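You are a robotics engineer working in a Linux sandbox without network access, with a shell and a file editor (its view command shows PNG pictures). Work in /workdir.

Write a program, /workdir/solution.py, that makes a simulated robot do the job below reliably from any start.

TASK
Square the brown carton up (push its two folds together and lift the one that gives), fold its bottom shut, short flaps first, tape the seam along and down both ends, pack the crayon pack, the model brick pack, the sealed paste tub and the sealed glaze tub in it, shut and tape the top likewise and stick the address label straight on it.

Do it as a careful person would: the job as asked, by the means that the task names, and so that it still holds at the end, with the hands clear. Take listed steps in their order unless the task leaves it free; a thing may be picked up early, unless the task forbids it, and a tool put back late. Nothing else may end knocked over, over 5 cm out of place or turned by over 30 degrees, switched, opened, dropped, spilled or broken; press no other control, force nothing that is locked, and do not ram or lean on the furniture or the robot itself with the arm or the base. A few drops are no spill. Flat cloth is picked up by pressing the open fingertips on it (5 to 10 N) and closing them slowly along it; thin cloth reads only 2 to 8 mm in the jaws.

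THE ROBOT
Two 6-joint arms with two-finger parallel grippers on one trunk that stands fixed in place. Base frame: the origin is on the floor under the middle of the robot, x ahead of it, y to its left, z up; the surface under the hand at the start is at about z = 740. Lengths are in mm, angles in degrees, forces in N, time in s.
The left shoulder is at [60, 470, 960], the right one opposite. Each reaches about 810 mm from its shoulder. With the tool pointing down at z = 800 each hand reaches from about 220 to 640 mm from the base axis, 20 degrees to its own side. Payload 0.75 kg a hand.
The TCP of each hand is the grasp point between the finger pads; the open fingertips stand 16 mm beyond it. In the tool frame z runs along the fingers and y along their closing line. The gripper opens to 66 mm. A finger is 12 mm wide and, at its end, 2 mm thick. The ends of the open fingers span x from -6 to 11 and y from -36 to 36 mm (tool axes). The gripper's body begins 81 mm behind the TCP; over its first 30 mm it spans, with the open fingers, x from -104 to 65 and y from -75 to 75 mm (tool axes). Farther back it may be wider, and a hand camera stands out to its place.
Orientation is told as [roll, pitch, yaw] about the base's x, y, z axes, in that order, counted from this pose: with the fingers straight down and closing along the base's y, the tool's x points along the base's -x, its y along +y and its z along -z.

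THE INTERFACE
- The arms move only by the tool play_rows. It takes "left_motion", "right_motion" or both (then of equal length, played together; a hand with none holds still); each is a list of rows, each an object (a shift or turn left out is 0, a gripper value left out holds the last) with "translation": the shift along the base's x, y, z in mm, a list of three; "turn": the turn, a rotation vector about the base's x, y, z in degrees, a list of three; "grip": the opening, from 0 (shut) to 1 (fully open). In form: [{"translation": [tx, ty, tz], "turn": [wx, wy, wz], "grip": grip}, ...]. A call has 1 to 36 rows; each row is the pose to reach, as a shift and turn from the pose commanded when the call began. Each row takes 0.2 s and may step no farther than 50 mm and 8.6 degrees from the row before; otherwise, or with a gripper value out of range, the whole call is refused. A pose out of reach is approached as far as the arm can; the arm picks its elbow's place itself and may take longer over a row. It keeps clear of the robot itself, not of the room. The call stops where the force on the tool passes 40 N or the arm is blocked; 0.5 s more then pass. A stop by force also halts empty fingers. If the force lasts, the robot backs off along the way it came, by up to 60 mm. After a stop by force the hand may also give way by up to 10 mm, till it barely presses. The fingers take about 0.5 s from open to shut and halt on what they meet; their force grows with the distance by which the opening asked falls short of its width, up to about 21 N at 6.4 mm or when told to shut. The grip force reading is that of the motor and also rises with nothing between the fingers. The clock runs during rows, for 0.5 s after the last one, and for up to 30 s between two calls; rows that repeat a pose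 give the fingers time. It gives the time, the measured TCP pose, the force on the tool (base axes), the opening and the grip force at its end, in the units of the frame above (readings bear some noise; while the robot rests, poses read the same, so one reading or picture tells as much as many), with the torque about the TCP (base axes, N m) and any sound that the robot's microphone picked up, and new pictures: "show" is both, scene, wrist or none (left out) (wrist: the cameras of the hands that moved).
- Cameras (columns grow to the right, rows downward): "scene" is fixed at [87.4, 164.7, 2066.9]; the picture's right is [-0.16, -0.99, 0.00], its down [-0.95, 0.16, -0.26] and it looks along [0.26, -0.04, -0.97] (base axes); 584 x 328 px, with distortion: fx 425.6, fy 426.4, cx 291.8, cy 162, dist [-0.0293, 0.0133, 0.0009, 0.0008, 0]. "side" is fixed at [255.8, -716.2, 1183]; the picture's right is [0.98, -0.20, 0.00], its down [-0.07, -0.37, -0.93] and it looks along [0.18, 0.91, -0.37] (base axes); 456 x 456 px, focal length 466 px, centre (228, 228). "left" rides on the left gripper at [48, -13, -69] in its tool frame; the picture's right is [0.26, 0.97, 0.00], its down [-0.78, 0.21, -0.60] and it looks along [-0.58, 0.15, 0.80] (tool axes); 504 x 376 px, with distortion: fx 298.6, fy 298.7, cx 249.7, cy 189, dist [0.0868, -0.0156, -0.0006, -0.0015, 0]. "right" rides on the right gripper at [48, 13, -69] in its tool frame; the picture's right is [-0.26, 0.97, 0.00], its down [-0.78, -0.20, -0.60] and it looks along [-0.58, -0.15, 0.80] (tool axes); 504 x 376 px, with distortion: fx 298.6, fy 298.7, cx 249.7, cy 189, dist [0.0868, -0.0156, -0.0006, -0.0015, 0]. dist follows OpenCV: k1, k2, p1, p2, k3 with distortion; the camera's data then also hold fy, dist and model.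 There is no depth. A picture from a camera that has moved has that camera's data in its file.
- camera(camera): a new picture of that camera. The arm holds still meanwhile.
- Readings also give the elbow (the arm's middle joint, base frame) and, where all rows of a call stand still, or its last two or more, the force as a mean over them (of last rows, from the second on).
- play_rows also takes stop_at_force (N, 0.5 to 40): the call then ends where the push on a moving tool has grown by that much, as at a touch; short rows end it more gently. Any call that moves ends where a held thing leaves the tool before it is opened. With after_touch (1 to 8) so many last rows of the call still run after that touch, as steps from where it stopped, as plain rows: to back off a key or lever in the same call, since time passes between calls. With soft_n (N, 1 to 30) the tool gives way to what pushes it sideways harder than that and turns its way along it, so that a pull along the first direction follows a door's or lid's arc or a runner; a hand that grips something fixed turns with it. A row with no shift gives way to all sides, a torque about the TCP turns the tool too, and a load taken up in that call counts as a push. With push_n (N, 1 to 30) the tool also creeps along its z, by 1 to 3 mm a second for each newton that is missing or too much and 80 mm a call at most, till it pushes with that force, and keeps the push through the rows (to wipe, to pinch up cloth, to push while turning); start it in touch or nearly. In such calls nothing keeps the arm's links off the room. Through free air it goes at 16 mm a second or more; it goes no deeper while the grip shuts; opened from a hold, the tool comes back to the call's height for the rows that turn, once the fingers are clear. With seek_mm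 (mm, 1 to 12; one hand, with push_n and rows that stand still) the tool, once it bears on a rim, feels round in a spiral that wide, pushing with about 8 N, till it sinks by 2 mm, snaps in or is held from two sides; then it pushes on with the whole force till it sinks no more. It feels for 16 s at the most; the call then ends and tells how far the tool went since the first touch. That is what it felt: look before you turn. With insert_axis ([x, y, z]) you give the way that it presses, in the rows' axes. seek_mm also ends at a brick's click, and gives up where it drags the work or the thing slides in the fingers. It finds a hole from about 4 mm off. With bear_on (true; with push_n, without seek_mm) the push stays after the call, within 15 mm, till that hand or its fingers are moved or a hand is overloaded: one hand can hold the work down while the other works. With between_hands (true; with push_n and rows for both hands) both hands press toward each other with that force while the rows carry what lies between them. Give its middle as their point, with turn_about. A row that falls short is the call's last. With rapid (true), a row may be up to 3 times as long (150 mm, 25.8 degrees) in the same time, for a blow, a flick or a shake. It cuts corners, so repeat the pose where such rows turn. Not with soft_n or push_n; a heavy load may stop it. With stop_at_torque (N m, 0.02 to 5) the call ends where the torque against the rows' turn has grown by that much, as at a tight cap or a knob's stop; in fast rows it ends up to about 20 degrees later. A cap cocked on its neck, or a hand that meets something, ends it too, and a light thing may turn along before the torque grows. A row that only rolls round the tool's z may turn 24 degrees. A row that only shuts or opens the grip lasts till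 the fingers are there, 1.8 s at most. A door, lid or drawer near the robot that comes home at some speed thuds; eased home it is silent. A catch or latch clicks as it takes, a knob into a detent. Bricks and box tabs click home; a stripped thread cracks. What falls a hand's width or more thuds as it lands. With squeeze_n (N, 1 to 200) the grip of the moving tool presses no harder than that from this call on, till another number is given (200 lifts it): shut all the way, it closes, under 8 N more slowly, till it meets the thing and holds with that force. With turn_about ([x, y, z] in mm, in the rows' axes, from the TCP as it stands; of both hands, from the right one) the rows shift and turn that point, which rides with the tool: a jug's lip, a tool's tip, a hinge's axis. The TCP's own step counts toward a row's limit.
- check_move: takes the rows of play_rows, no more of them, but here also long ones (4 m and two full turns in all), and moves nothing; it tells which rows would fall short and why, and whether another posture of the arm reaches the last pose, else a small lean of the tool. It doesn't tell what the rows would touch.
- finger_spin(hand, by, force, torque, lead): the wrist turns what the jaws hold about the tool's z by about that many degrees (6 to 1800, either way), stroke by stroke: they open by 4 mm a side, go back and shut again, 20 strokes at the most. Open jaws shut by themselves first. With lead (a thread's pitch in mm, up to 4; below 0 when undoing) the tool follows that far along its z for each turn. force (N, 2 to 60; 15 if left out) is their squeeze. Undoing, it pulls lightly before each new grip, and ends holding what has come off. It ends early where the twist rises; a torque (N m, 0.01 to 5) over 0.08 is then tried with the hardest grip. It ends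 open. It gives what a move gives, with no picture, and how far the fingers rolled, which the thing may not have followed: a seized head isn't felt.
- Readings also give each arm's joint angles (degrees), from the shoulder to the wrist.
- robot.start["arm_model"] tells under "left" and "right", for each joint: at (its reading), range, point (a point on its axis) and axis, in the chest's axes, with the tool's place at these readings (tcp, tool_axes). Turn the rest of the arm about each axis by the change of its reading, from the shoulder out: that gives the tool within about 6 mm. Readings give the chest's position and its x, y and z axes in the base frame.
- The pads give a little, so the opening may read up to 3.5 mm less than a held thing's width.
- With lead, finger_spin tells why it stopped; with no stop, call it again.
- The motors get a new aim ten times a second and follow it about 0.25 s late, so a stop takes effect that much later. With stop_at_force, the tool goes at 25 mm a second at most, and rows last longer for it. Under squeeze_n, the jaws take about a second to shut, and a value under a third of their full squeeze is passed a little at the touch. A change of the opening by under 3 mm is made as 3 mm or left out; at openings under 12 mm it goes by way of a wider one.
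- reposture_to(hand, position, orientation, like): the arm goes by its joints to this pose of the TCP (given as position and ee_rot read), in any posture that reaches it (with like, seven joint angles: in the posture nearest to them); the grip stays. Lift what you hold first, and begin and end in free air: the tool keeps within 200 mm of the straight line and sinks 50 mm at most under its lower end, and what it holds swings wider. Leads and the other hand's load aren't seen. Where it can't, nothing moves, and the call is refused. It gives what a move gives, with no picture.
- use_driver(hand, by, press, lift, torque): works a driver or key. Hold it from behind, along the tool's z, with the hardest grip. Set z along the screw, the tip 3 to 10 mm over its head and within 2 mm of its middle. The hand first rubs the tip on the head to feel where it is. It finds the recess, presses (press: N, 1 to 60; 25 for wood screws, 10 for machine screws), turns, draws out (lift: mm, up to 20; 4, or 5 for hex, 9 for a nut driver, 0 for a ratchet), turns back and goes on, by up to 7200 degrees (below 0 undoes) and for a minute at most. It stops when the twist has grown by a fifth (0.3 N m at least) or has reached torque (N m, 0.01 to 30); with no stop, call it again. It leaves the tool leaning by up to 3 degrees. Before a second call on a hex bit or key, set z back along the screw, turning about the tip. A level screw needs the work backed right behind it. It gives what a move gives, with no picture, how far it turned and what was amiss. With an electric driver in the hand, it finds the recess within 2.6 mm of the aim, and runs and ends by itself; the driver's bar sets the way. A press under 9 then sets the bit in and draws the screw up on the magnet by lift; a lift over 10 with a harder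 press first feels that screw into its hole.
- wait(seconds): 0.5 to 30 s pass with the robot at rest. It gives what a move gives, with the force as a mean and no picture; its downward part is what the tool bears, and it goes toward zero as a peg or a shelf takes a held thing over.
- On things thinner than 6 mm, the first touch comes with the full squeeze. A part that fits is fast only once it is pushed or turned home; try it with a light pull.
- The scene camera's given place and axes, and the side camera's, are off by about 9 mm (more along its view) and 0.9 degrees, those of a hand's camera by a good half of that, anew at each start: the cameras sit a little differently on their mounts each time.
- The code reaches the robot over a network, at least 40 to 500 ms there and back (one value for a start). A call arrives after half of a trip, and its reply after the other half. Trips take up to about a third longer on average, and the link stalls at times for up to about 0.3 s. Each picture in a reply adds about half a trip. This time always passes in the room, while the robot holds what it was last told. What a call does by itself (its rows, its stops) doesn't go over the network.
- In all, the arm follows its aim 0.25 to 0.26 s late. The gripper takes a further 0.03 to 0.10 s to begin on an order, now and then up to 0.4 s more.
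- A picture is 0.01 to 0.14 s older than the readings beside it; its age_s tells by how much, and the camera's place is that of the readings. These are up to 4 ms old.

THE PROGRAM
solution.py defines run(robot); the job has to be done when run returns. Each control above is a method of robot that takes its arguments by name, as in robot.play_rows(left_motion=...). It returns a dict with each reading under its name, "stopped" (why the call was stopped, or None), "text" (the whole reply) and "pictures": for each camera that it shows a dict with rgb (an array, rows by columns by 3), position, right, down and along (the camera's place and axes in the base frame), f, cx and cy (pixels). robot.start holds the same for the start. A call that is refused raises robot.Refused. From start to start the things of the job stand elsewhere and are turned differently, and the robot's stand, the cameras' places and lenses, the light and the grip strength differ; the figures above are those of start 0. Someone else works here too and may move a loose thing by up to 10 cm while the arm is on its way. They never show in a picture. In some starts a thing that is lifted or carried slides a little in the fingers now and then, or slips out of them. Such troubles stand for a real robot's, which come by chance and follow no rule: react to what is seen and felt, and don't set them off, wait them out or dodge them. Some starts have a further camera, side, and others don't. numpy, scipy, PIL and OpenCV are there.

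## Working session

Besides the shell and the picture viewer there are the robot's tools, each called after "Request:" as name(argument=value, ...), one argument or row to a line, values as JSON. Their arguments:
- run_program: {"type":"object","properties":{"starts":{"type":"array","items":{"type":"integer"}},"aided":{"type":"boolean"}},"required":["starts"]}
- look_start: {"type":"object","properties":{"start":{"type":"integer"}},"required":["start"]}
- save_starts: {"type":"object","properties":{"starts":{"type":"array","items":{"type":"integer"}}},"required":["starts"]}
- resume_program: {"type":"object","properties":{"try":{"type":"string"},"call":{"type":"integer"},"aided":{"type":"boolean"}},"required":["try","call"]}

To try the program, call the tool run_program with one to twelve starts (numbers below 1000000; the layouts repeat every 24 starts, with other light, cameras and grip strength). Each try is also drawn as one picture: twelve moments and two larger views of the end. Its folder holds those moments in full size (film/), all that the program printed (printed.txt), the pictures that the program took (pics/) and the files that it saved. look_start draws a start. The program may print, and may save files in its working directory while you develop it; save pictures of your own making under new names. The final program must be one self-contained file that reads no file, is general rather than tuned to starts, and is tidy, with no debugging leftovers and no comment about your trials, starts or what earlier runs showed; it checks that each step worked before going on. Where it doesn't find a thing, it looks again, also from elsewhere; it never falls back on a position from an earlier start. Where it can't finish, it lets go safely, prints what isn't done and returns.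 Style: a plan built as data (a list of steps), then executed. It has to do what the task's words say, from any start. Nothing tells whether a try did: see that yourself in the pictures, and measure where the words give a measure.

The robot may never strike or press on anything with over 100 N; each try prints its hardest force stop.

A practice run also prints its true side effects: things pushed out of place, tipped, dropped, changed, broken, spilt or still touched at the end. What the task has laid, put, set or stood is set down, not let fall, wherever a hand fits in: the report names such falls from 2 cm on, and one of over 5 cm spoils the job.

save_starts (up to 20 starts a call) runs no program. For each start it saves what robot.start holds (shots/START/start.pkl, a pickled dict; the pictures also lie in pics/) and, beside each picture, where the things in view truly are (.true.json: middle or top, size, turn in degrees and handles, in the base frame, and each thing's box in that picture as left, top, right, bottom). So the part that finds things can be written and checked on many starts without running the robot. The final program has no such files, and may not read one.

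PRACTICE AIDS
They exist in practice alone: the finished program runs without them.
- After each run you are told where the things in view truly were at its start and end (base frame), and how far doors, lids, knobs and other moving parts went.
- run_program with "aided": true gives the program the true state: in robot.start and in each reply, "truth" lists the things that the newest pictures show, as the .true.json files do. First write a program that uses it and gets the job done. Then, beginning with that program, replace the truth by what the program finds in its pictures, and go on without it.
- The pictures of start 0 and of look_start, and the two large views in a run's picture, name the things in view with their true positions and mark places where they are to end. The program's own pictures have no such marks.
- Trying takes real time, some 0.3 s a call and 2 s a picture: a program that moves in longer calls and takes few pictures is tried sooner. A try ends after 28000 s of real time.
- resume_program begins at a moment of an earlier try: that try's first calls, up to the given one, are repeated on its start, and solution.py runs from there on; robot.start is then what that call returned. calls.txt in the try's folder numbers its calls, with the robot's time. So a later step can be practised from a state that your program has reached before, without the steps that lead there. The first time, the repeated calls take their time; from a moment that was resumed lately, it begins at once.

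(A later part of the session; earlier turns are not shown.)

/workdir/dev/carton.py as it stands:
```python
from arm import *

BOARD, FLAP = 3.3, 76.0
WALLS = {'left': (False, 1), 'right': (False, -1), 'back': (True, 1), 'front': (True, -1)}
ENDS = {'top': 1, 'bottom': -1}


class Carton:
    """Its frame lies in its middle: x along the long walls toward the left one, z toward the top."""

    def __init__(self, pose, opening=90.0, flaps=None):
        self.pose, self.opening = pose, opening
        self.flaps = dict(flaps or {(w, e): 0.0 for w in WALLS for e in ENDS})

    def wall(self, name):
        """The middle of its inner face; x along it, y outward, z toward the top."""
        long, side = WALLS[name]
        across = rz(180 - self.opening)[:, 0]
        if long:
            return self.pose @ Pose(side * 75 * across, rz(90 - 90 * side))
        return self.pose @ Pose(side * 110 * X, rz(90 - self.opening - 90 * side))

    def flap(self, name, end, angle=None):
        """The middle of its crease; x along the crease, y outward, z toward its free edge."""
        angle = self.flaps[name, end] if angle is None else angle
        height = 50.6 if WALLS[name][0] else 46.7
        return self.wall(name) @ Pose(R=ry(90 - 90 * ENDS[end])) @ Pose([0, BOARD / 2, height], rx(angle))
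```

```bash
cd /workdir; cat src/sight.py src/things.py src/world.py
```

```text
from carton import *

# ---------------------------------------------------------------- pictures, and shapes fitted to their edges

# Ranges of hue, saturation and brightness, and the mix of red, green and blue that falls where the tint ends.
TINTS = {'card': ((15, 42), (.27, 1), (30, 255), (1.1, -.5, -.6)),
         'orange': ((18, 39), (.7, 1), (60, 255), (1, 0, -1)),
         'red': ((-15, 14), (.55, 1), (45, 255), (1, -1.3, .3)),
         'yellow': ((38, 56), (.6, 1), (70, 255), (0, 1, -1)),
         'blue': ((200, 232), (.55, 1), (45, 255), (-1, 0, 1)),
         'green': ((80, 130), (.42, 1), (35, 255), (-.8, 1.2, -.4)),
         'white': ((-30, 330), (0, .2), (150, 255), (0, .3, .4)),
         'black': ((-30, 330), (0, 1), (0, 62), (-.3, -.4, -.3))}
SLOPES = 16


class View:
    """A picture freed of its lens's distortion; pose holds the camera's right, down and along."""

    def __init__(self, picture, pose):
        self.pose = pose
        self.f, self.centre = A([picture['f'], picture.get('fy', picture['f'])]), A([picture['cx'], picture['cy']])
        K = A([[self.f[0], 0, self.centre[0]], [0, self.f[1], self.centre[1]], [0, 0, 1]])
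        self.size = A(picture['rgb'].shape[1::-1])
        maps = cv2.initUndistortRectifyMap(K, A(picture.get('dist', np.zeros(5)), float), None, K, tuple(self.size), cv2.CV_32FC1)
        self.rgb = cv2.remap(np.ascontiguousarray(picture['rgb']), *maps, cv2.INTER_CUBIC, borderMode=cv2.BORDER_REPLICATE)
        self.hsv = cv2.cvtColor(cv2.GaussianBlur(self.rgb.astype(np.float32), (0, 0), .8), cv2.COLOR_RGB2HSV)
        self.hidden = np.any([(m < 9) | (m > n - 4) for m, n in zip(maps, self.size)], 0).astype(np.uint8)
        self.known_edges = {}

    def project(self, points):
        seen = (points - self.pose.p) @ self.pose.R
        return seen[..., :2] / np.maximum(seen[..., 2:], 5) * self.f + self.centre

    def depth(self, points):
        return (points - self.pose.p) @ self.pose.R[:, 2]

    def on_level(self, pixels, z):
        rays = np.insert((pixels - self.centre) / self.f, 2, 1, axis=-1) @ self.pose.R.T
        return self.pose.p + rays * ((z - self.pose.p[2]) / np.minimum(rays[..., 2:], -1e-3))

    def sample(self, image, pixels):
        at = np.clip(np.rint(pixels), 0, self.size - 1).astype(int)
        return image[at[..., 1], at[..., 0]]

    def shows(self, points):
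        pixels = self.project(points)
        inside = ((pixels > 3) & (pixels < self.size - 4)).all(-1)
        return inside & (self.depth(points) > 20) & (self.sample(self.hidden, pixels) == 0)

    def hide_hull(self, points):
        hull = cv2.convexHull(np.clip(self.project(points), -4000, 4000).astype(np.int32))
        cv2.fillConvexPoly(self.hidden, hull, 1)
        cv2.polylines(self.hidden, [hull], True, 1, 7)

    def hide_balls(self, middles, radii):
        for (u, v), depth, radius in zip(self.project(middles), self.depth(middles), radii):
            if depth > radius + 20:
                cv2.circle(self.hidden, (int(u), int(v)), int(radius * self.f[0] / depth + 3), 1, -1)

    def tinted(self, tint):
        shades = (self.hsv[..., 0] + 30) % 360 - 30, self.hsv[..., 1], self.hsv[..., 2]
        return np.all([(low <= s) & (s <= high + 1e-3) for s, (low, high) in zip(shades, TINTS[tint])], 0)

    def edges(self, tint):
        if tint not in self.known_edges:
            self.known_edges[tint] = Edges(self, tint)
        return self.known_edges[tint]


class Edges:
    """The points where a tint ends, with a table of the nearest one for each pixel and direction."""

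    def __init__(self, view, tint):
        self.view = view
        signal = cv2.GaussianBlur(view.rgb.astype(np.float32) @ A(TINTS[tint][3], np.float32), (0, 0), 1)
        gx, gy = (cv2.Scharr(signal, -1, *d) / -32 for d in ((1, 0), (0, 1)))
        power, slope = np.hypot(gx, gy), np.arctan2(gy, gx)
        u, v = np.meshgrid(*(np.arange(n, dtype=np.float32) for n in view.size))
        back, ahead = (cv2.remap(power, u + k * np.cos(slope), v + k * np.sin(slope), cv2.INTER_LINEAR) for k in (-1, 1))
        floor = np.maximum(max(1.4, 3.2 * np.median(power)), .25 * cv2.dilate(power, np.ones((7, 7))))
        near_tint = cv2.dilate(view.tinted(tint).astype(np.uint8), np.ones((7, 7))) > 0
        keep = (power > back) & (power >= ahead) & (power > floor) & near_tint & (view.hidden == 0)
        _, chains, sizes, _ = cv2.connectedComponentsWithStats(keep.astype(np.uint8))
        keep &= sizes[chains, 4] >= 7
        keep[0, 0] = True
        shift = np.clip(.5 * (back - ahead)[keep] / np.minimum((back + ahead - 2 * power)[keep], -1e-6), -.7, .7)
        self.points = np.column_stack([u[keep] + shift * np.cos(slope[keep]), v[keep] + shift * np.sin(slope[keep])])
        self.points[0] = -1000
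        self.nearest = np.zeros((SLOPES, *keep.shape), np.int32)
        for k in range(SLOPES):
            chosen = np.abs(wrap(np.degrees(slope[keep]) - k * 360 / SLOPES)) < 25
            chosen[0] = True
            free = np.ones(keep.shape, np.uint8)
            free[keep] = ~chosen
            labels = cv2.distanceTransformWithLabels(free, cv2.DIST_L2, 5, labelType=cv2.DIST_LABEL_PIXEL)[1]
            self.nearest[k] = np.flatnonzero(chosen)[labels - 1]

    def misses(self, pixels, normals):
        """For points of a line: how far the nearest like edge lies across it, and how far in all."""
        k = np.rint(np.arctan2(normals[..., 1], normals[..., 0]) / 2 / np.pi * SLOPES).astype(int) % SLOPES
        at = np.clip(np.rint(pixels), 0, self.view.size - 1).astype(int)
        off = self.points[self.nearest[k, at[..., 1], at[..., 0]]] - pixels
        across = (off * normals).sum(-1)
        along = np.abs(off[..., 0] * normals[..., 1] - off[..., 1] * normals[..., 0])
        return across, np.hypot(across, np.maximum(along - 1.5, 0))


def unscreened(eye, points, blocks):
    """Which points no block hides from the eye."""
    if not blocks:
        return np.ones(len(points), bool)
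    middles, turns = A([b.pose.p for b in blocks]), A([b.pose.R for b in blocks])
    halves = A([b.size / 2 - .25 for b in blocks])[:, None]
    start, way = (eye - middles[:, None]) @ turns, (points - eye) @ turns + 1e-9
    first, second = (-halves - start) / way, (halves - start) / way
    enter, leave = np.minimum(first, second).max(2), np.maximum(first, second).min(2)
    return ~((enter < leave) & (enter < 1) & (leave > 0)).any(0)


def dots_on(view, lines, blocks, spacing=4, chosen=True):
    """Dots along those parts of the lines that show: line numbers, shares of the line, and the way outward in the picture."""
    ends = view.project(lines)
    run = ends[:, 1] - ends[:, 0]
    length = np.linalg.norm(run, axis=1)
    normal = np.cross(lines[:, 1] - lines[:, 0], lines[:, 2] - lines[:, 0])
    facing = (normal * (view.pose.p - lines[:, 0])).sum(1) > 0
    counts = np.where(chosen & facing & (view.depth(lines) > 20).all(1) & (length > 1), np.minimum(length / spacing + np.arange(len(lines)) * .618 % 1, 150), 0).astype(int)
    number = np.repeat(np.arange(len(lines)), counts)
    share = (np.arange(len(number)) - np.repeat(np.cumsum(counts) - counts, counts) + .5) / counts[number]
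    points = spots(lines, number, share)
    keep = view.shows(points)
    keep[keep] = unscreened(view.pose.p, points[keep], blocks)
    number = number[keep]
    return number, share[keep], run[number, ::-1] * [-1, 1] / length[number, None]


def spots(lines, number, share):
    return lines[..., number, 0, :] * (1 - share[:, None]) + lines[..., number, 1, :] * share[:, None]


def closeness(distance, blur):
    return np.exp(-.5 * np.minimum(distance / blur, 8) ** 2)


def support(sights, lines, blocks, blur=1.5):
    """How many dots of the lines lie on edges, and how many show at all."""
    found = shown = 0
    for edges, chosen in sights:
        number, share, normals = dots_on(edges.view, lines, blocks, chosen=chosen)
        found += closeness(edges.misses(edges.view.project(spots(lines, number, share)), normals)[1], blur).sum()
        shown += len(number)
    return found, shown


class Fit:
    """Finds the x, expected within spread of 0, at which the lines of shape(x) lie on the pictures' edges.

    Each sight pairs a picture's edges with a choice of the lines that belong on them."""

    def __init__(self, sights, shape, spread, search=True, start=None):
        self.sights, self.shape, self.spread = sights, shape, A(spread, float)
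        self.x = np.zeros(len(spread)) if start is None else A(start, float)
        self.sureness = np.zeros((len(spread),) * 2)
        if search:
            self.search(self.spread)
            self.search(self.spread / 4)
        for blurs in ((3, 2, 1.5, 1), (1.5, 1, 1, .8)):
            self.linearise(3)
            self.x = self.x + self.descend(np.zeros((1, len(self.x))), blurs)[0]
        self.found, self.shown = support(sights, *shape(self.x))
        self.share = self.found / max(self.shown, 1)

    def linearise(self, spacing):
        lines, blocks = self.shape(self.x)
        rates = A([self.shape(self.x + step * .05)[0] - lines for step in np.eye(len(self.x))]) / .05
        self.parts = []
        for edges, chosen in self.sights:
            number, share, normals = dots_on(edges.view, lines, blocks, spacing, chosen)
            points, rate = spots(lines, number, share), spots(rates, number, share)
            pull = ((edges.view.project(points + rate * .05) - edges.view.project(points)) * normals).sum(-1) / .05
            self.parts.append((edges, points, rate, normals, pull))
        self.pull = np.hstack([part[-1] for part in self.parts])

    def misses(self, steps):
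        pairs = [edges.misses(edges.view.project(points + np.tensordot(steps, rate, 1)), normals) for edges, points, rate, normals, _ in self.parts]
        return [np.hstack(column) for column in zip(*pairs)]

    def worth(self, steps, blur):
        return closeness(self.misses(steps)[1], blur).sum(1) - .5 * (((self.x + steps) / self.spread) ** 2).sum(1)

    def descend(self, steps, blurs):
        for blur in blurs:
            across, distance = self.misses(steps)
            weighed = (1 + (distance / blur / 1.6) ** 2)[:, None] ** -2 * self.pull / blur ** 2
            self.sureness = weighed[0] @ self.pull.T
            slope = (weighed @ across[..., None])[..., 0] - (self.x + steps) / self.spread ** 2
            steps = steps + np.linalg.solve(weighed @ self.pull.T + np.diag(self.spread ** -2), slope[..., None])[..., 0]
        return steps

    def search(self, spread):
        self.linearise(8)
        if not self.pull.size:
            return
        blur = np.clip(np.sqrt(((self.pull * spread[:, None]) ** 2).sum(0).mean()) / 3, 2.5, 9)
        steps = np.random.default_rng(1).normal(size=(1500, len(spread))) * spread * np.linspace(0, 1.5, 1500)[:, None] ** .4
        worth = np.concatenate([self.worth(part, blur) for part in np.split(steps, 5)])
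        steps = self.descend(steps[np.r_[0, np.argsort(-worth)[:40]]], np.geomspace(blur, 1.2, 9))
        self.x = self.x + steps[self.worth(steps, 1.5).argmax()]


def nudged(pose, x):
    """The pose shifted along x and y, turned about the vertical, raised, and tipped about x and y."""
    x = np.r_[x, np.zeros(6 - len(x))]
    return Pose(pose.p + x[[0, 1, 3]], turn([x[4], x[5], 0]) @ rz(x[2]) @ pose.R)


def ring(radius, z, middle=(0, 0), count=32):
    return A([radius * rz(a)[:, 0] for a in np.arange(count) * 360 / count]) + [*middle, z]


def outline(view, points):
    """The lines round a convex body as this view sees it."""
    hull = cv2.convexHull(view.project(points).astype(np.float32), clockwise=True, returnPoints=False)[:, 0]
    return border(points[hull])


FINGER_CUTS = ((16, -2.1, 7.7, .3, 2.8), (-20, -14.4, 15.3, 3.5, 17.5), (-60, -24, 24, 3, 33))


def finger_corners(gap, side, cuts=FINGER_CUTS):
    return A([(x, side * (gap / 2 + y), z) for z, *ends in cuts for x in ends[:2] for y in ends[2:]])


def find_mount(picture, mount, gap):
    """Where the camera sits on its hand, from the outlines of the open fingers."""
    view = View(picture, mount)
    for spread in (5, 1.5):
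        lines = np.vstack([outline(view, finger_corners(gap, side, FINGER_CUTS[:2])) for side in (-1, 1)])
        lines = lines[lines[:, :2, 2].max(1) > 0]
        fit = Fit([(view.edges('black'), True)], lambda x: (lines - x, []), [spread] * 3)
        view.pose = view.pose + fit.x
    return view.pose, fit
from sight import *

# ---------------------------------------------------------------- the rigid things, as convex parts of one tint each

CELL = 3.0
GRID = np.stack(np.meshgrid(np.arange(120, 860, CELL), np.arange(-680, 620, CELL), [0], indexing='ij'), -1)[:, :, 0]


def cuboid(size, middle=(0, 0, 0)):
    return CORNERS * size + middle


def drum(radius, low, high, middle=(0, 0)):
    return np.vstack([ring(radius, z, middle) for z in (low, high)])


class Body:
    def __init__(self, level, period, bulk, *parts, prints=()):
        """level: its origin's usual height; period: the turn after which it looks the same; bulk: blocks that fill it."""
        self.level, self.period, self.bulk, self.parts, self.prints = level, period, bulk, parts, prints
        self.size, self.middle = bulk[0].size, np.mean([points.mean(0) for _, points in parts], 0)

    def blocks(self, pose):
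        return [Block(pose @ block.pose, block.size) for block in self.bulk]

    def spot(self, view, near=None, within=1e4, rest=None):
        """The pose at which its colours match the picture best, and how well, up to 1."""
        rest = rest or Pose([0, 0, self.level])
        patches = [(tint, rest(points)) for tint, points in self.parts + self.prints]
        half = int(max(np.linalg.norm(points[:, :2], axis=1).max() for _, points in patches) / CELL) + 6
        seen = {}
        for tint, points in patches:
            grid = GRID + [0, 0, points[:, 2].max()]
            seen[tint] = np.float32(np.where(view.shows(grid), view.sample(view.tinted(tint), view.project(grid)), .3))
        allowed = True if near is None else np.linalg.norm(GRID[..., :2] - near[:2], axis=2) < within
        found = []
        for yaw in np.arange(0, self.period, 8):
            plan = np.zeros((2 * half + 1,) * 2, np.uint8)
            for tint, points in patches:
                corners = np.int32(np.rint((points @ rz(yaw).T)[:, 1::-1] / CELL * 16 + half * 16))
                cv2.fillConvexPoly(plan, cv2.convexHull(corners), list(seen).index(tint) + 1, shift=4)
            score = 1
            for k, level in enumerate(seen.values()):
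                own = np.float32(plan == k + 1)
                beside = cv2.dilate(own, np.ones((11, 11))) - cv2.dilate(own, np.ones((3, 3)))
                match = cv2.filter2D(level, -1, own / own.sum() - beside / beside.sum(), borderType=cv2.BORDER_CONSTANT)
                score *= np.maximum(match, 0) ** (1 / len(seen))
            score = score * allowed
            found.append((score.max(), score.argmax(), yaw))
        score, cell, yaw = max(found)
        return Pose(GRID.reshape(-1, 3)[cell], rz(yaw)) @ rest, score

    def fit(self, views, pose, spread, move=nudged, screens=()):
        """The pose at which its outlines lie on the pictures' edges, and the fit."""
        x = np.zeros(len(spread))
        for search in (True, False):
            now = move(pose, x)
            pieces = [(view.edges(tint), now.inv()(outline(view, now(points)))) for view in views for tint, points in self.parts]
            lines = np.vstack([piece for _, piece in pieces])
            owner = np.repeat(range(len(pieces)), [len(piece) for _, piece in pieces])
            sights = [(edges, owner == k) for k, (edges, _) in enumerate(pieces)]
            fit = Fit(sights, lambda x: (move(pose, x)(lines), list(screens)), spread, search, x)
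            x = fit.x
        return move(pose, x), fit


def pack(tint, size, label):
    top = size[2] / 2 * Z
    return Body(TRAY + top[2], 180, [Block(Pose(), size)], (tint, cuboid(size)), (tint, cuboid([*size[:2], 0], top)),
                prints=(('white', cuboid([*label, 0], top)),))


def tub(tint, width, height):
    return Body(TRAY + height / 2, 1, [Block(Pose(), [width, width, height])], (tint, drum(width / 2, height / 2 - 9, height / 2)))


TRAY, ROLL = TABLE + 8, (-105.5, 60.5)
GUN_BULK = [Block(Pose([-229, 33.5, -6]), [130, 22, 46]), Block(Pose([-30, 12, 0]), [84, 52, 58]), Block(Pose([-130, 30, -26]), [110, 70, 6])]
GUN_BULK += [Block(Pose([*ROLL, 0], rz(a)), [104, 42, 58]) for a in (0, 45, 90, 135)]
ITEMS = {'crayon pack': pack('red', [100, 46, 20], [76, 28]), 'model brick pack': pack('yellow', [72, 46, 34], [54, 28]),
         'paste tub': tub('blue', 52, 40), 'glaze tub': tub('green', 42, 38)}
THINGS = {**ITEMS,
          'tape gun': Body(TABLE + 29, 360, GUN_BULK, ('orange', drum(53.5, -24, 24, ROLL)), ('red', ring(37, 24, ROLL)),
                           ('red', cuboid([130, 21, 34], [-229, 33.5, 0]))),
          'label': Body(TABLE + 75, 360, [Block(Pose([26, 0, -37.5]), [118, 120, 75])],
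                        ('black', cuboid([110, 120, 70], [30, 0, -36])), ('white', cuboid([114, 76, 0])))}
from things import *

# ---------------------------------------------------------------- keeping clear

FINGER = A([(14.5, -.5, 6, 1.6, 1.5), (11, -1.2, 6.3, 2.6, 2.3), (6, -2.3, 6.6, 4, 3.2), (0, -3.5, 7, 5.5, 4.2), (-9, -5.3, 7.5, 7.8, 5.5),
            (-20, -7.5, 8.3, 10.5, 7), (-33, -8, 9, 13, 10), (-49, -9, 9, 15, 13), (-67, -10, 10, 16, 15)])
BODY = A([(0, y, -96, 17) for y in range(-60, 61, 20)] + [(50, y, -82, 18) for y in (-8, 8)]
         + [(35, 0, -108, 22), (-45, 0, -112, 27), (-82, 0, -112, 28), (0, 0, -125, 36), (0, 0, -160, 36), (0, 0, -200, 42)], float)


def finger_balls(gap):
    return A([(x, side * (gap / 2 + y), z, r) for z, *xs, y, r in FINGER for x in xs for side in (-1, 1)])


def balls(arm, q, gap, fingers=True):
    """The arm, its hand and what that holds, as balls: middles and radii."""
    tool, elbow, wrist, _ = arm.chain(q + arm.error[:6])
    hand = np.vstack([BODY] + [finger_balls(gap)] * fingers + [arm.carried])
    links = [elbow + (end - elbow) * k for end, ks in ((wrist, (0, .17, .34, .5, .67, .84)), (arm.shoulder, (.2, .4, .6, .8))) for k in ks]
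    return arm.base(arm.error)(np.vstack([tool(hand[:, :3]), links])), np.r_[hand[:, 3], [36] * len(links)]


class Space:
    """What one arm has to keep clear of."""

    def __init__(self, arm, blocks, other=None, gap=None):
        self.arm, self.gap = arm, arm.gap if gap is None else gap
        self.middles = A([b.pose.p for b in blocks])
        self.axes = A([b.pose.R for b in blocks])
        self.halves = A([b.size / 2 for b in blocks])
        self.other = other

    def to_blocks(self, points):
        over = np.abs((points - self.middles[:, None]) @ self.axes) - self.halves[:, None]
        return np.linalg.norm(np.maximum(over, 0), axis=2) + np.minimum(over.max(2), 0)

    def distances(self, q, fingers=True):
        points, radii = balls(self.arm, q, self.gap, fingers)
        found = (self.to_blocks(points) - radii).min(1)
        if self.other is None:
            return found
        return np.r_[found, (np.linalg.norm(points[:, None] - self.other[0], axis=2) - self.other[1] - radii[:, None]).min()]

    def clearance(self, q, fingers=True):
        return self.distances(q, fingers).min()

    def clearance_of(self, pose, gap):
        """That of the fingers alone, at this pose of the hand."""
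        fingers = finger_balls(gap)
        return (self.to_blocks(pose(fingers[:, :3])) - fingers[:, 3]).min()

    def free(self, a, b, need):
        """Whether the straight way in joint space keeps the clearance that need asks for."""
        reach = np.abs(b - a) @ [12, 12, 9, 4, 4.5, 2]
        done = 0.0
        while done < 1:
            q = a + (b - a) * done
            spare = self.clearance(q) - need(q)
            if spare < 0:
                return False
            done += max(spare, 6) / max(reach, 1)
        return True

    def route(self, start, goal, margin=25):
        """Joint angles to pass through, found by growing a tree from either end."""
        weight = A([3, 3, 2, .7, 1, .5])
        ends = [(q, self.clearance(q) - 1.5, self.arm.fk(q).p) for q in (start, goal)]

        def need(q):
            p = self.arm.fk(q).p
            return min([margin] + [c + .12 * np.linalg.norm(p - at) for _, c, at in ends])

        if self.free(start, goal, need):
            return [goal]
        chance = np.random.default_rng(0)
        trees = [[(start, None)], [(goal, None)]]
        for i in range(1500):
            aim = np.clip(start + (goal - start) * chance.random() + chance.normal(size=6) * (15 + i / 8) * A([.6, .6, .6, 1, 1, 1]), *(LIMITS + [4, -4]).T)
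            tips = []
            for tree in trees:
                near = min(tree, key=lambda node: np.linalg.norm((node[0] - aim) * weight))
                for share in (1, .4, .15):
                    q = near[0] + (aim - near[0]) * share
                    if self.free(near[0], q, need):
                        tree.append((q, near))
                        tips += [tree[-1]] * (share == 1)
                        break
            if len(tips) == 2:
                way = branch(tips[0])[::-1] + branch(tips[1])[1:]
                short = [0]
                while short[-1] < len(way) - 1:
                    short.append(next(k for k in range(len(way) - 1, short[-1], -1) if k == short[-1] + 1 or self.free(way[short[-1]], way[k], need)))
                return [way[k] for k in short[1:]]
        raise Unreachable(f'no free way for the {self.arm.name} arm')


def branch(node):
    return [node[0]] + branch(node[1]) if node else []
```

```bash
cd /workdir; cat src/moves.py src/eyes.py
```

```text
from world import *

# ---------------------------------------------------------------- the manoeuvres, as lists of moves in the frame of what they work on


class Move:
    """Poses, forces and openings for the left and the right hand; None leaves one as it is."""

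    def __init__(self, poses, push=(None, None), gaps=(None, None), **how):
        self.poses, self.push, self.gaps, self.how = poses, push, gaps, how


def one(side, pose, push=None, gap=None, **how):
    return Move(*[(None, value) if side > 0 else (value, None) for value in (pose, push, gap)], **how)


def both(pose, push=None, gap=None, right=None, **how):
    """The left hand's move, and the same turned half round for the right hand."""
    return Move((pose, Pose(R=rz(180)) @ (right or pose)), (push, None if push is None else rz(180) @ push), (gap, gap), **how)


def each(left, right):
    """The left hand's part of some moves, together with the right hand's part of others."""
    return [Move((a.poses[0], b.poses[1]), (a.push[0], b.push[1]), a.gaps, **a.how) for a, b in zip(left, right)]


def cos(angle):
    return np.cos(np.radians(angle))


def stride(first, last, most):
    return np.linspace(first, last, int(abs(last - first) / most) + 2)[1:]


LEFT, RIGHT, NONE, TOP, SQUARE = -1, 1, np.zeros(3), HEIGHT / 2, Carton(Pose())


def on_flap(wall, angle, out, reach):
    return SQUARE.flap(wall, 'top', angle)([0, out, reach])


def into_flap(wall, angle):
    return -SQUARE.flap(wall, 'top', angle).R[:, 1]


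def finger_at(place, R, toward, gap, x=2.8):
    """The pose that brings the end of one finger, the one on the side toward, to this place."""
    return tip_at(place, R, x, np.sign(R[:, 1] @ toward) * gap / 2)


def press_flat(height, force=0.0, **how):
    """Frame: on the table under the flat carton's middle, x toward its top flaps."""
    hands = [tip_at([-35, y, z + height], tilt(bearing, 12), 7.7) for y, z, bearing in ((125, 9, -45), (-125, 12.4, 45))]
    return Move(hands, (-force * Z,) * 2, (50, 50), **how)


def crack_moves():
    """Frame: on the table under the middle of the lying front wall. One hand pins that wall's flap, the other lifts the fold."""
    def pin(inward, z, lean=38):
        return finger_at([inward - 126.6, -25, z], tilt(-10, lean, 90), -Z, 5.6)

    def fold(opening, inward, under):
        return finger_at(A([-100, -110, BOARD]) + rx(-opening) @ [0, inward - 146.6, -under], tilt(65, 40, 90), -Z, 71.6)

    crack = [Move((pin(-8, 90), fold(2, -12, 3.3) + 90 * Z), gaps=(0, 66)),
             Move((pin(-8, 20), fold(2, -12, 3.3) + 15 * Z)),
             Move((pin(-8, 5), fold(2, -10, 7)), speed=25, settle=True),
             one(LEFT, pin(3, 4.5), speed=15), one(LEFT, pin(3, -5), speed=15),
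             one(RIGHT, fold(2, 12, 7.5), speed=15)]
    crack += [one(RIGHT, fold(a, 15, 7.5), speed=25) for a in (6, 12, 20, 30)]
    widen = [one(LEFT, pin(3, -5, 46))] + [one(RIGHT, fold(a, 20, 5)) for a in (*range(40, 111, 10), *range(100, 29, -10))]
    leave = [Move((pin(3, 7, 46), fold(30, -15, 12))), Move((pin(-40, 70, 40), fold(30, -30, 12) + [-30, 0, 90]))]
    return crack, widen, leave


def pinch(flap, lean, roll):
    return flap @ Pose([0, 0, FLAP - 15], ry(180 + lean) @ rz(roll))


def hook_moves(carton):
    """World frame. Takes the lying carton by its upper bottom flap, rocking it up on the far ends of its flaps."""
    pivot, axis = Pose(carton.flap('front', 'top')([0, BOARD / 2, FLAP])), carton.pose.R[:, 0]
    grips = {a: pivot @ Pose(R=turn(axis * a)) @ pivot.inv() @ pinch(carton.flap('back', 'bottom'), 33, 0) for a in range(0, 29, 7)}
    path = [Pose(grip.p, grips[28].R) + 15 * (1 - a / 28) * Z for a, grip in grips.items()]
    moves = [one(RIGHT, path[0] @ Pose([0, 0, -50]), gap=60), one(RIGHT, path[0], speed=50)]
    return moves + [one(RIGHT, pose, gap=gap) for pose, gap in zip(path[1:], (52, 44, 36, 30))] + [one(RIGHT, path[-1], gap=0, hold=4)]


def shear_moves(opening, held):
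    """Frame: the middle of the hanging carton, which stays there; held is the right hand's pose on the far wall."""
    def hands(angle, out):
        carton = Carton(Pose(), angle)
        push = tip_at(carton.flap('left', 'top', 3)([0, out, 30]), tilt(180 + .8 * max(0, 70 - angle), 30, 180))
        return push, carton.wall('front') @ held

    start = [Move((hands(opening, 35)[0], None), gaps=(0, None)), Move((hands(opening, 12)[0], None))]
    push = [Move(hands(angle, 4)) for angle in stride(opening, 30, 12)]
    back = [Move(hands(angle, 4 if angle < 90 else 12)) for angle in stride(30, 90, 12)]
    return start + push, back + [Move((hands(90, 45)[0] + 30 * Z, None))]


def short_moves(start=0.0):
    def at(angle, out=4):
        return tip_at(on_flap('left', angle, out, 60 if angle < 80 else 52), tilt(180, 22, 180))

    moves = [both(at(start, 30), gap=60), both(at(start, 14), settle=True)]
    moves += [both(at(a), 5 * into_flap('left', a), speed=50) for a in stride(start + 5, 115, 20)]
    return moves + [both(at(70), NONE, speed=50), both(at(45, 8)), both(at(40, 8) + 25 * Z)]


def crease_moves():
    """Each hand straddles an end wall and squeezes its flap flat against it, so that the flap stays down afterwards."""
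    def at(depth, gap, out=1, **how):
        hands = [finger_at(on_flap('left', 0, BOARD / 2 + out, -depth), tilt(180, 24, roll), X, gap) for roll in (-90, 90)]
        return both(hands[0], None, gap, hands[1], **how)

    squeeze = [at(37, gap, speed=30, hold=2) for gap in (50, 40, 30, 22, 17)] + [at(37, 17, hold=18)]
    return [at(-60, 60), at(-20, 60, 4, settle=True), at(36, 60, speed=30)] + squeeze + [at(37, 60, 3, hold=2), at(-70, 60, 3)]


def on_long_flap(angle, out, reach):
    return tip_at(on_flap('back', angle, out, reach) - 13 * cos(angle) * X, tilt(180, 38 + 8 * cos(angle), -25 * cos(angle)))


def long_moves(start=0.0):
    moves = [both(on_long_flap(start, 24, 72), gap=0), both(on_long_flap(start, 18, 70), settle=True)]
    moves += [both(on_long_flap(a, 9 * cos(a) + 1, 62 - a / 8), 7 * into_flap('back', a), speed=40) for a in stride(start, 90, 15)]
    return moves + [both(on_long_flap(92, 1, 50), -11 * Z, hold=20)]


def seam_moves():
    """While the right hand keeps the far flap down, the left one lets go and comes back astride the seam."""
    def astride(angle):
        return finger_at(on_flap('back', angle, BOARD / 2, 42) + 72 * X, tilt(180, 25), Y, 69, 7.7)

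    off = [tip_at(on_flap('back', a, 6, 58) - 5 * X, tilt(180, 38)) for a in (65, 40, 20)]
    let_go = [one(LEFT, pose, NONE, speed=50) for pose in off + [off[-1] + [50, 10, 35]]]
    hold = [one(LEFT, astride(25) + 25 * Z, gap=66), one(LEFT, astride(25) + 4 * Z, settle=True)]
    hold += [one(LEFT, astride(a), -3 * k * Z, speed=30) for k, a in enumerate((45, 60, 75, 90), 1)] + [one(LEFT, astride(90), -24 * Z, hold=1)]
    leave = [one(RIGHT, Pose(R=rz(180)) @ on_long_flap(92, 1, 50) + [-40, 0, 40], NONE)]
    return let_go, hold + leave, [one(LEFT, astride(90) + [10, 0, 40], NONE, speed=40)]


def corner_moves():
    """The left hand holds the carton down beside the gun's lane."""
    def at(z, back=0):
        return tip_at([55, -56, TOP + z], tilt(139, 62), 7.7) @ Pose([0, 0, -back])

    hold = [one(LEFT, at(25, 70), gap=0), one(LEFT, at(12), settle=True), one(LEFT, at(0), -14 * Z, speed=20), one(LEFT, at(0), -26 * Z, hold=1)]
    return hold, [one(LEFT, at(25, 60), NONE, speed=40)]


GUN_GRIP = tip_at([-184.5, 33.5, -24.5], ry(9) @ DOWN @ rz(180))
HANGING_GRIP = Pose(GUN_GRIP.p, ry(-7) @ GUN_GRIP.R)
GUN_BALLS = A([(0, 0, z, 14) for z in (-18, 0, 18)] + [(-14, 22, z, 9) for z in (-20, 0, 20)] + [(-45, 12, 0, 30)]
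              + [(*point, 32) for point in ring(30, 0, ROLL, 6)] + [(a, 33.5, 0, 19) for a in (-180, -215, -250, -280)], float)
END, DROP = LENGTH / 2 + 12, -46


def roll(grip, along, z, lean, push=None, steer=0, **how):
    """The roller's middle to a place on the seam's line, with the handle leaning ahead by lean."""
    gun = Pose([along, 0, TOP + z], rx(steer) @ ry(lean) @ np.column_stack([-Z, -X, Y]))
    return one(RIGHT, gun @ grip, push, **how)


def tape_moves(grip):
    """Its stages: near the first end, up that and to the middle of the top, on and down the second end, and away."""
    near = [roll(grip, -175, 25, -45), roll(grip, -END - 14, DROP, -55, settle=True)]
    first = [roll(grip, -END, DROP, -55, force * X, speed=15, hold=2) for force in (0, 3, 5, 7)]
    first += [roll(grip, -END, z, lean, 7 * X, speed=20) for z, lean in ((-37, -57), (-27, -60), (-16, -63), (-6, -66), (2, -68))]
    first += [roll(grip, -LENGTH / 2 - 12 * cos(a), 12 * cos(90 - a), lean, push, speed=15)
              for a, lean, push in ((30, -62, 7 * X), (60, -45, 5 * X), (90, -25, 3 * X - 5 * Z))]
    first += [roll(grip, along, 12, lean, 2 * X - 12 * Z, speed=25) for along, lean in ((-100, -15), (-80, -10), (-50, -3), (-20, 0))]
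    second = [roll(grip, along, 12, lean, X - force * Z, speed=25) for along, lean, force in ((20, 8, 12), (60, 15, 12), (90, 28, 11), (108, 34, 7))]
    second += [roll(grip, END - 5, 8, 36, -4 * Z, speed=15)]
    second += [roll(grip, END, z, lean, -force * X, steer, speed=20, spin=12) for z, lean, steer, force in
               ((-1, 45, 0, 1.5), (-2, 62, 0, 2), (-4, 78, 0, 3), (-6, 78, 0, 7), (-20, 78, 2, 7), (-34, 77, 4, 7), (DROP, 76, 6, 7))]
    cut = [roll(grip, END + 2, DROP, lean, -3 * X, max(0, lean - 50) / 4, speed=20, spin=10) for lean in (60, 50, 44, 38, 32, 26)]
    away = [roll(grip, END + 25, DROP + 5, 30, NONE, speed=30), roll(grip, END + 25, 30, 30), roll(grip, 0, 80, 0)]
    return near, first, second, cut, away


def tumble_moves(carton, goal, hold):
    """World frame. Both hands clamp the end walls at hold and give the carton a quarter turn about its long axis."""
    up = unit((carton.pose.R[2] + goal.R[2]) * [0, 1, 1])

    def clamp(pose, out=0, force=0, **how):
        hands = []
        for end in (1, -1):
            R = axes(-end * X * cos(9) - up * cos(81), np.cross(up, X))
            hands.append(pose @ tip_at([end * (LENGTH / 2 + out), *hold], R @ rz(180 * (R[:, 0] @ up > 0)), 7.7))
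        return Move(hands, (-force * pose.R[:, 0], force * pose.R[:, 0]), (50, 50), **how)

    middle = Pose([0, *hold])
    poses = [(carton.pose @ middle).toward(goal @ middle, share) @ middle.inv() for share in np.linspace(0, 1, 7)]
    poses = [pose + max(0, TABLE + 11 - carton.at(pose).corners[:, 2].min()) * Z for pose in poses]
    moves = [clamp(carton.pose, 25), clamp(carton.pose, 3, settle=True), clamp(carton.pose, 0, 7, speed=20)]
    return moves + [clamp(pose, 0, 7) for pose in poses] + [clamp(goal + -Z, 0, 7, speed=25), clamp(goal, 25, speed=30)]


def spread_moves(start, peak):
    def at(angle, inward=0, reach=62):
        return tip_at(on_flap('back', angle, -4.5 - inward, reach) + 15 * X, tilt(180, 30))

    moves = [both(at(start, 12, 100), gap=0), both(at(start, 12), settle=True)]
    moves += [both(at(a), -6 * into_flap('back', a), speed=40) for a in np.linspace(start, peak, 9)[1:]]
    eased = at(max(peak, -65), 14) if peak < -65 else at(start, 12)
    return moves + [both(at(peak), hold=15), both(eased, NONE, speed=40), both(eased + 80 * Z)]


def raise_moves(start, peak):
    def at(angle, out=0, up=0):
        R = tilt(180, 30)
        return finger_at(on_flap('back', angle, BOARD / 2, FLAP) + [20, out, up] + 12 * R[:, 2], R, Y, 44)

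    moves = [both(at(start, 9, 45), gap=44), both(at(start, 9), settle=True), both(at(start), speed=20)]
    moves += [both(at(a), -6 * Y, speed=40) for a in np.linspace(start, peak, 8)[1:]]
    return moves + [both(at(peak - 35), NONE, speed=40), both(at(peak - 35, 0, 50))]


def peel_moves():
    """Frame: the label's middle on its feeder, x toward the feeder's back."""
    def at(inward, z=0, tip=75):
        return tip_at([inward - 57, 0, z], tilt(0, tip, 90))

    reach = [one(LEFT, at(-40, 5), gap=30), one(LEFT, at(-8), settle=True), one(LEFT, at(17), speed=25, settle=True), one(LEFT, at(17), gap=0, hold=4)]
    return reach, [one(LEFT, at(0, 6), speed=15), one(LEFT, at(-30, 15), speed=20), one(LEFT, at(-100, 60), speed=40), one(LEFT, at(-100, 150, 65), speed=40)]


LABEL_BALLS = A([(x, y, z, 12) for x in (-26, 2, 30) for y, z in ((0, 30), (5, 60), (14, 90), (22, 105))], float)
LABEL_SIDE = 34


def label_moves():
    """The left hand lays the label along the near flap; the right one pins its free end, then presses it on all over."""
    def laying(along, z):
        return tip_at([along, LABEL_SIDE, TOP + z], tilt(180, 65, 90))

    def dab(along, z, push=None, **how):
        return one(RIGHT, tip_at([along, LABEL_SIDE, TOP + z], tilt(0, 22), 7.7), push, **how)

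    lay = [one(LEFT, laying(18, 110)), one(LEFT, laying(18, 85), settle=True)]
    lay += [one(LEFT, laying(*at), speed=25) for at in ((18, 62), (26, 45), (36, 25), (40, 10), (40, 4))]
    pin = [dab(-42, 50, gap=40), dab(-42, 10, settle=True), dab(-42, 0, speed=15), dab(-42, 0, -8 * Z, hold=2)]
    pin += [one(LEFT, laying(40, 7), gap=8, hold=3), one(LEFT, laying(62, 8), speed=15), one(LEFT, laying(110, 12), speed=30), one(LEFT, laying(170, 60))]
    press = [dab(-42, 12, NONE, speed=30)]
    for along in (-21, 0, 22, 46):
        press += [dab(along, 8), dab(along, 0, -8 * Z, speed=15, hold=2), dab(along, 12, NONE, speed=30)]
    return lay, pin, press + [dab(20, 80)]
from moves import *

# ---------------------------------------------------------------- getting about, looking, and learning the arms' errors

ARM_SPREAD = A([1, 1, 1, 3, 3, 3, 6, 6, 6, .4, .4])
MOUNT_SPREAD = A([.6, .5, .6, .25, .25, .25])
ROOM = {'table': Block(Pose([600, 0, TABLE - 100]), [1600, 2000, 200]),
        'bench': Block(Pose([-120, 0, 735]), [600, 2000, 200]),
        'trunk': Block(Pose([-200, 0, 1000]), [440, 600, 800]),
        'leaflet': Block(Pose([790, -75, 850], ry(36)), [150, 750, 380]),
        'left side': Block(Pose([700, 700, 1000]), [1000, 200, 800]),
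        'right side': Block(Pose([600, -740, TABLE]), [800, 400, 110])}


def flat_carton(x, y, yaw):
    return Carton(Pose([x, y, TABLE + 5.9], rz(yaw) @ np.column_stack([Y, Z, X])), 2.0)


def offset_of(pose, other):
    """The nudge that takes other to pose."""
    shift, twist = pose.p - other.p, turn_of(pose.R @ other.R.T)
    return A([shift[0], shift[1], twist[2], shift[2], twist[0], twist[1]])


def follow(arm, path, near, closely):
    track = [arm.ik(path[0], near)]
    for a, b in zip(path, path[1:]):
        count = int(max(A(a.apart(b)) / [15, 4])) + 1 if closely else 1
        for k in range(count):
            track.append(arm.ik(a.toward(b, (k + 1) / count) if closely else b, track[-1]))
    return A(track)


def postures(arm, path, closely=True):
    """The joint angles along a path, for each way of bending the wrist that can follow it."""
    try:
        q = arm.ik(path[0])
        tracks = [follow(arm, path, near, closely) for near in (q, A([*q[:3], wrap(q[3] + 180), -q[4], wrap(q[5] + 180)]))]
    except Unreachable:
        return []
    return [t for t in tracks if min(map(room, t)) > 1 and np.abs(np.diff(t, axis=0)).max(initial=0) < (40 if closely else 100)]


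def gaze(arm, at, bearing, rise, distance, roll=0):
    """The hand's pose that shows a place clear of the fingers, from that bearing and angle of rise."""
    ray = -rz(bearing) @ ry(-rise) @ X
    camera = axes(ray, rz(bearing) @ ry(-rise) @ Z) @ rz(roll) @ rx(-10)
    return Pose(at - ray * distance, camera) @ arm.mount.inv()


class Eyes(Rig):
    def __init__(self, robot):
        super().__init__(robot)
        self.things = {'all on the table': [Block(Pose([600, 0, TABLE]), [800, 1200, 160])]}
        self.places = {}
        self.carton = None
        self.scene_error = Pose()

    def other(self, arm):
        return self.L if arm is self.R else self.R

    def idle(self):
        return [arm for arm in self.arms if not arm.holds and not arm.force.any()]

    def obstacles(self):
        return list(ROOM.values()) + [block for blocks in self.things.values() for block in blocks]

    def space(self, arm, gap=None, extra=()):
        other = self.other(arm)
        blocks = self.obstacles() + list(extra) + list(self.carton.blocks().values() if self.carton and arm.holds != 'carton' else [])
        return Space(arm, blocks, balls(other, other.goal, other.gap), gap)

    def travel(self, arm, path, gap=None, extra=()):
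        """Through free air to the first pose of a path, in a posture that can follow the rest."""
        tracks = postures(arm, path if isinstance(path, list) else [path])
        if not tracks:
            raise Unreachable(f'the {arm.name} arm cannot reach')
        best = max(tracks, key=lambda t: min(20, *map(room, t)) - np.abs(t[0] - arm.goal).sum() / 100)
        self.go(arm, best[0], gap, extra)

    def go(self, arm, q, gap=None, extra=()):
        other = self.other(arm)
        if self.space(arm, gap).distances(q)[-1] < 12 and other in self.idle():
            self.park(other)
        way = self.space(arm, gap, extra).route(arm.goal, q)
        if gap is not None and abs(gap - arm.gap) > 1.5:
            self.grip({arm: gap})
        for via in way:
            self.swing({arm: via})
        self.sync(arm, q)

    def park(self, *arms):
        for arm in arms or self.idle():
            place = tip_at([290, -430 * arm.side, 1030], tilt(0, 10))
            if arm.target.apart(place)[0] > 60:
                self.travel(arm, place)

    def look(self, arm, at, bearing=None, rise=60, distance=330, margin=35, extra=()):
        """A picture of a place from the reachable spot nearest to the one asked for."""
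        bearing = bearing_of(arm.shoulder - at) if bearing is None else bearing
        space = self.space(arm, None if arm.holds else 66, extra)
        changes = np.random.default_rng(2).normal(size=(900, 4)) * np.linspace(0, 1, 900)[:, None] ** .7
        for change in sorted(changes, key=np.linalg.norm):
            b, r, d, roll = A([bearing, rise, distance, 0]) + change * [25, 12, 45, 50]
            found = [t[0] for t in postures(arm, [gaze(arm, at, b, min(r, 100), d, roll)]) if room(t[0]) > 8 and abs(t[0, 4]) > 8]
            found = [q for q in found if space.clearance(q) > margin]
            if found:
                self.go(arm, min(found, key=lambda q: np.abs(q - arm.goal).sum()), None if arm.holds else 66, extra)
                return self.view(arm)
        raise Unreachable(f'no place for the {arm.name} hand to look from')

    def picture(self, camera):
        reply = self.robot.camera(camera=camera)
        if 'left_position' in reply:
            self.read(reply)
        return reply['pictures'][camera]

    def view(self, arm):
        picture = self.picture(arm.name)
        view = View(picture, arm.pose @ arm.mount)
        for side in (-1, 1):
            view.hide_hull(arm.pose(finger_corners(arm.gap, side)))
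        view.hide_balls(*balls(self.other(arm), self.other(arm).q, self.other(arm).gap))
        return view

    def overview(self):
        picture = self.picture('scene')
        view = View(picture, Pose(picture['position'], np.column_stack([picture[k] for k in ('right', 'down', 'along')])) @ self.scene_error)
        for arm in self.arms:
            view.hide_balls(*balls(arm, arm.q, arm.gap))
        return view

    def spot_flat_carton(self, view):
        """Where a card-coloured rectangle of its size fits best on the table."""
        grid = np.stack(np.meshgrid(np.arange(80, 900, 5.), np.arange(-600, 500, 5.), [TABLE + 12], indexing='ij'), -1)[:, :, 0]
        level = ((view.sample(view.tinted('card'), view.project(grid)) * 2. - 1) * view.shows(grid)).astype(np.float32)
        found = []
        for yaw in range(-60, 61, 4):
            within = (np.abs(np.stack(np.meshgrid(*[np.arange(-260, 261, 5.)] * 2, indexing='ij'), -1) @ rz(yaw)[:2, :2]) - [126, 184]).max(-1)
            score = cv2.filter2D(level, -1, np.float32(2 * (within < 0) - 1.) * (within < 20), borderType=cv2.BORDER_CONSTANT)
            found.append((score.max(), *grid.reshape(-1, 3)[score.argmax(), :2], yaw))
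        score, *place = max(found)
        return flat_carton(*place) if score > 1800 else None

    def find_flat_carton(self):
        looks = [self.overview] + [lambda arm=arm, y=y: self.look(arm, A([430, y, TABLE]), rise=75, distance=480, margin=70)
                                   for arm, y in ((self.R, -100), (self.L, 50), (self.R, -250))]
        for look in looks:
            carton = self.spot_flat_carton(look())
            if carton:
                return carton
        raise Failed('the flat carton is not in sight')

    def telling_postures(self, arm, carton, count):
        """Postures to see the carton from, chosen so that together they tell most about the joints' errors."""
        space, chance, choices = self.space(arm, 66), np.random.default_rng(3), []
        for _ in range(3000):
            pose = gaze(arm, carton.pose.p, *chance.uniform([-180, 42, 330, -180], [180, 90, 450, 180]))
            for q in (t[0] for t in postures(arm, [pose])):
                if len(choices) < 70 and room(q) > 14 and abs(q[4]) > 15 and space.clearance(q) > 75:
                    held = pose.inv() @ carton.pose
                    rates = A([offset_of(arm.fk(q, arm.error + e) @ held, carton.pose) for e in np.diag(ARM_SPREAD * .01)]) * 100
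                    choices.append((q, rates / [.6, .6, .15, .6, .2, .2]))
        known, chosen = np.eye(11), []
        for _ in range(min(count, len(choices))):
            q, rates = choices.pop(int(np.argmax([np.linalg.slogdet(known + r @ r.T)[1] for _, r in choices])))
            known += rates @ rates.T
            chosen.append(q)
        order = [arm.goal]
        while chosen:
            order.append(chosen.pop(int(np.argmin([np.abs(q - order[-1]).sum() for q in chosen]))))
        return order[1:]

    def calibrate(self):
        """Learns each arm's joint and base errors from pictures of the flat carton."""
        for arm in self.arms:
            self.sync(arm, arm.q)
        self.park()
        self.grip({arm: 66 for arm in self.arms})
        carton, sightings, mounts = self.find_flat_carton(), [], {}
        for arm in (self.R, self.L):
            seen = []
            for q in self.telling_postures(arm, carton, 9):
                self.go(arm, q)
                picture = self.picture(arm.name)
                seen.append((arm.q, picture, *find_mount(picture, arm.mount, arm.gap)))
            good = [mount.p for _, _, mount, fit in seen if fit.share > .6]
            if len(good) < 3:
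                raise Failed('the fingers do not show clearly')
            mounts[arm] = arm.mount = Pose(np.median(good, 0), arm.mount.R)
            self.park(arm)
            for q, picture, _, _ in seen:
                tool = arm.fk(q)
                view = View(picture, tool @ arm.mount)
                for side in (-1, 1):
                    view.hide_hull(tool(finger_corners(66, side)))
                fits = [Fit([(view.edges('card'), True)], lambda x: carton.at(nudged(carton.pose, x)).shape(), A([26, 26, 5, 12, 3, 3]) * k) for k in (1, .4, 1.8)]
                fit = max(fits, key=lambda f: f.found - .4 * f.shown)
                if fit.share > .6 and fit.found > 90:
                    doubt = 9 * np.linalg.inv(fit.sureness + np.diag(fit.spread ** -2)) + np.diag([.35, .35, .06, .35, .06, .06]) ** 2
                    sightings.append((arm, q, view.pose.inv() @ nudged(carton.pose, fit.x), np.linalg.cholesky(np.linalg.inv(doubt))))
        self.carton = self.adjust(carton, sightings, mounts)
        view = self.overview()
        wrong = lambda x: view.pose @ Pose(x[:3], turn(x[3:])).inv() @ view.pose.inv()
        fit = Fit([(view.edges('card'), True)], lambda x: self.carton.at(wrong(x) @ self.carton.pose).shape(), [7, 7, 12, .8, .8, .8])
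        if fit.share > .5:
            self.scene_error = self.scene_error @ Pose(fit.x[:3], turn(fit.x[3:]))

    def adjust(self, carton, sightings, mounts):
        """Sets the errors at which all sightings agree on one place of the carton, and gives the carton there."""
        share = {self.L: slice(3, 20), self.R: slice(20, 37)}
        spread = np.r_[100, 100, 30, ARM_SPREAD, MOUNT_SPREAD, ARM_SPREAD, MOUNT_SPREAD]

        def mount(arm, x):
            e = x[share[arm]]
            return Pose(mounts[arm].p + e[11:14], turn(e[14:]) @ mounts[arm].R)

        def misfits(x):
            lying = nudged(carton.pose, x[:3])
            return A([offset_of(arm.fk(q, x[share[arm]][:11]) @ mount(arm, x) @ seen, lying) @ weight for arm, q, seen, weight in sightings])

        while min(sum(s[0] is arm for s in sightings) for arm in self.arms) >= 6:
            x = least_squares(lambda x: np.r_[misfits(x).ravel(), x / spread], np.zeros(37), x_scale=spread).x
            misfit = np.sqrt((misfits(x) ** 2).mean(1))
            self.note('calibration misfits', misfit)
            if misfit.max() < 2.2:
                for arm in self.arms:
                    arm.error, arm.mount = x[share[arm]][:11], mount(arm, x)
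                return carton.at(nudged(carton.pose, x[:3]))
            del sightings[misfit.argmax()]
        raise Failed('the pictures of the flat carton do not agree')
```

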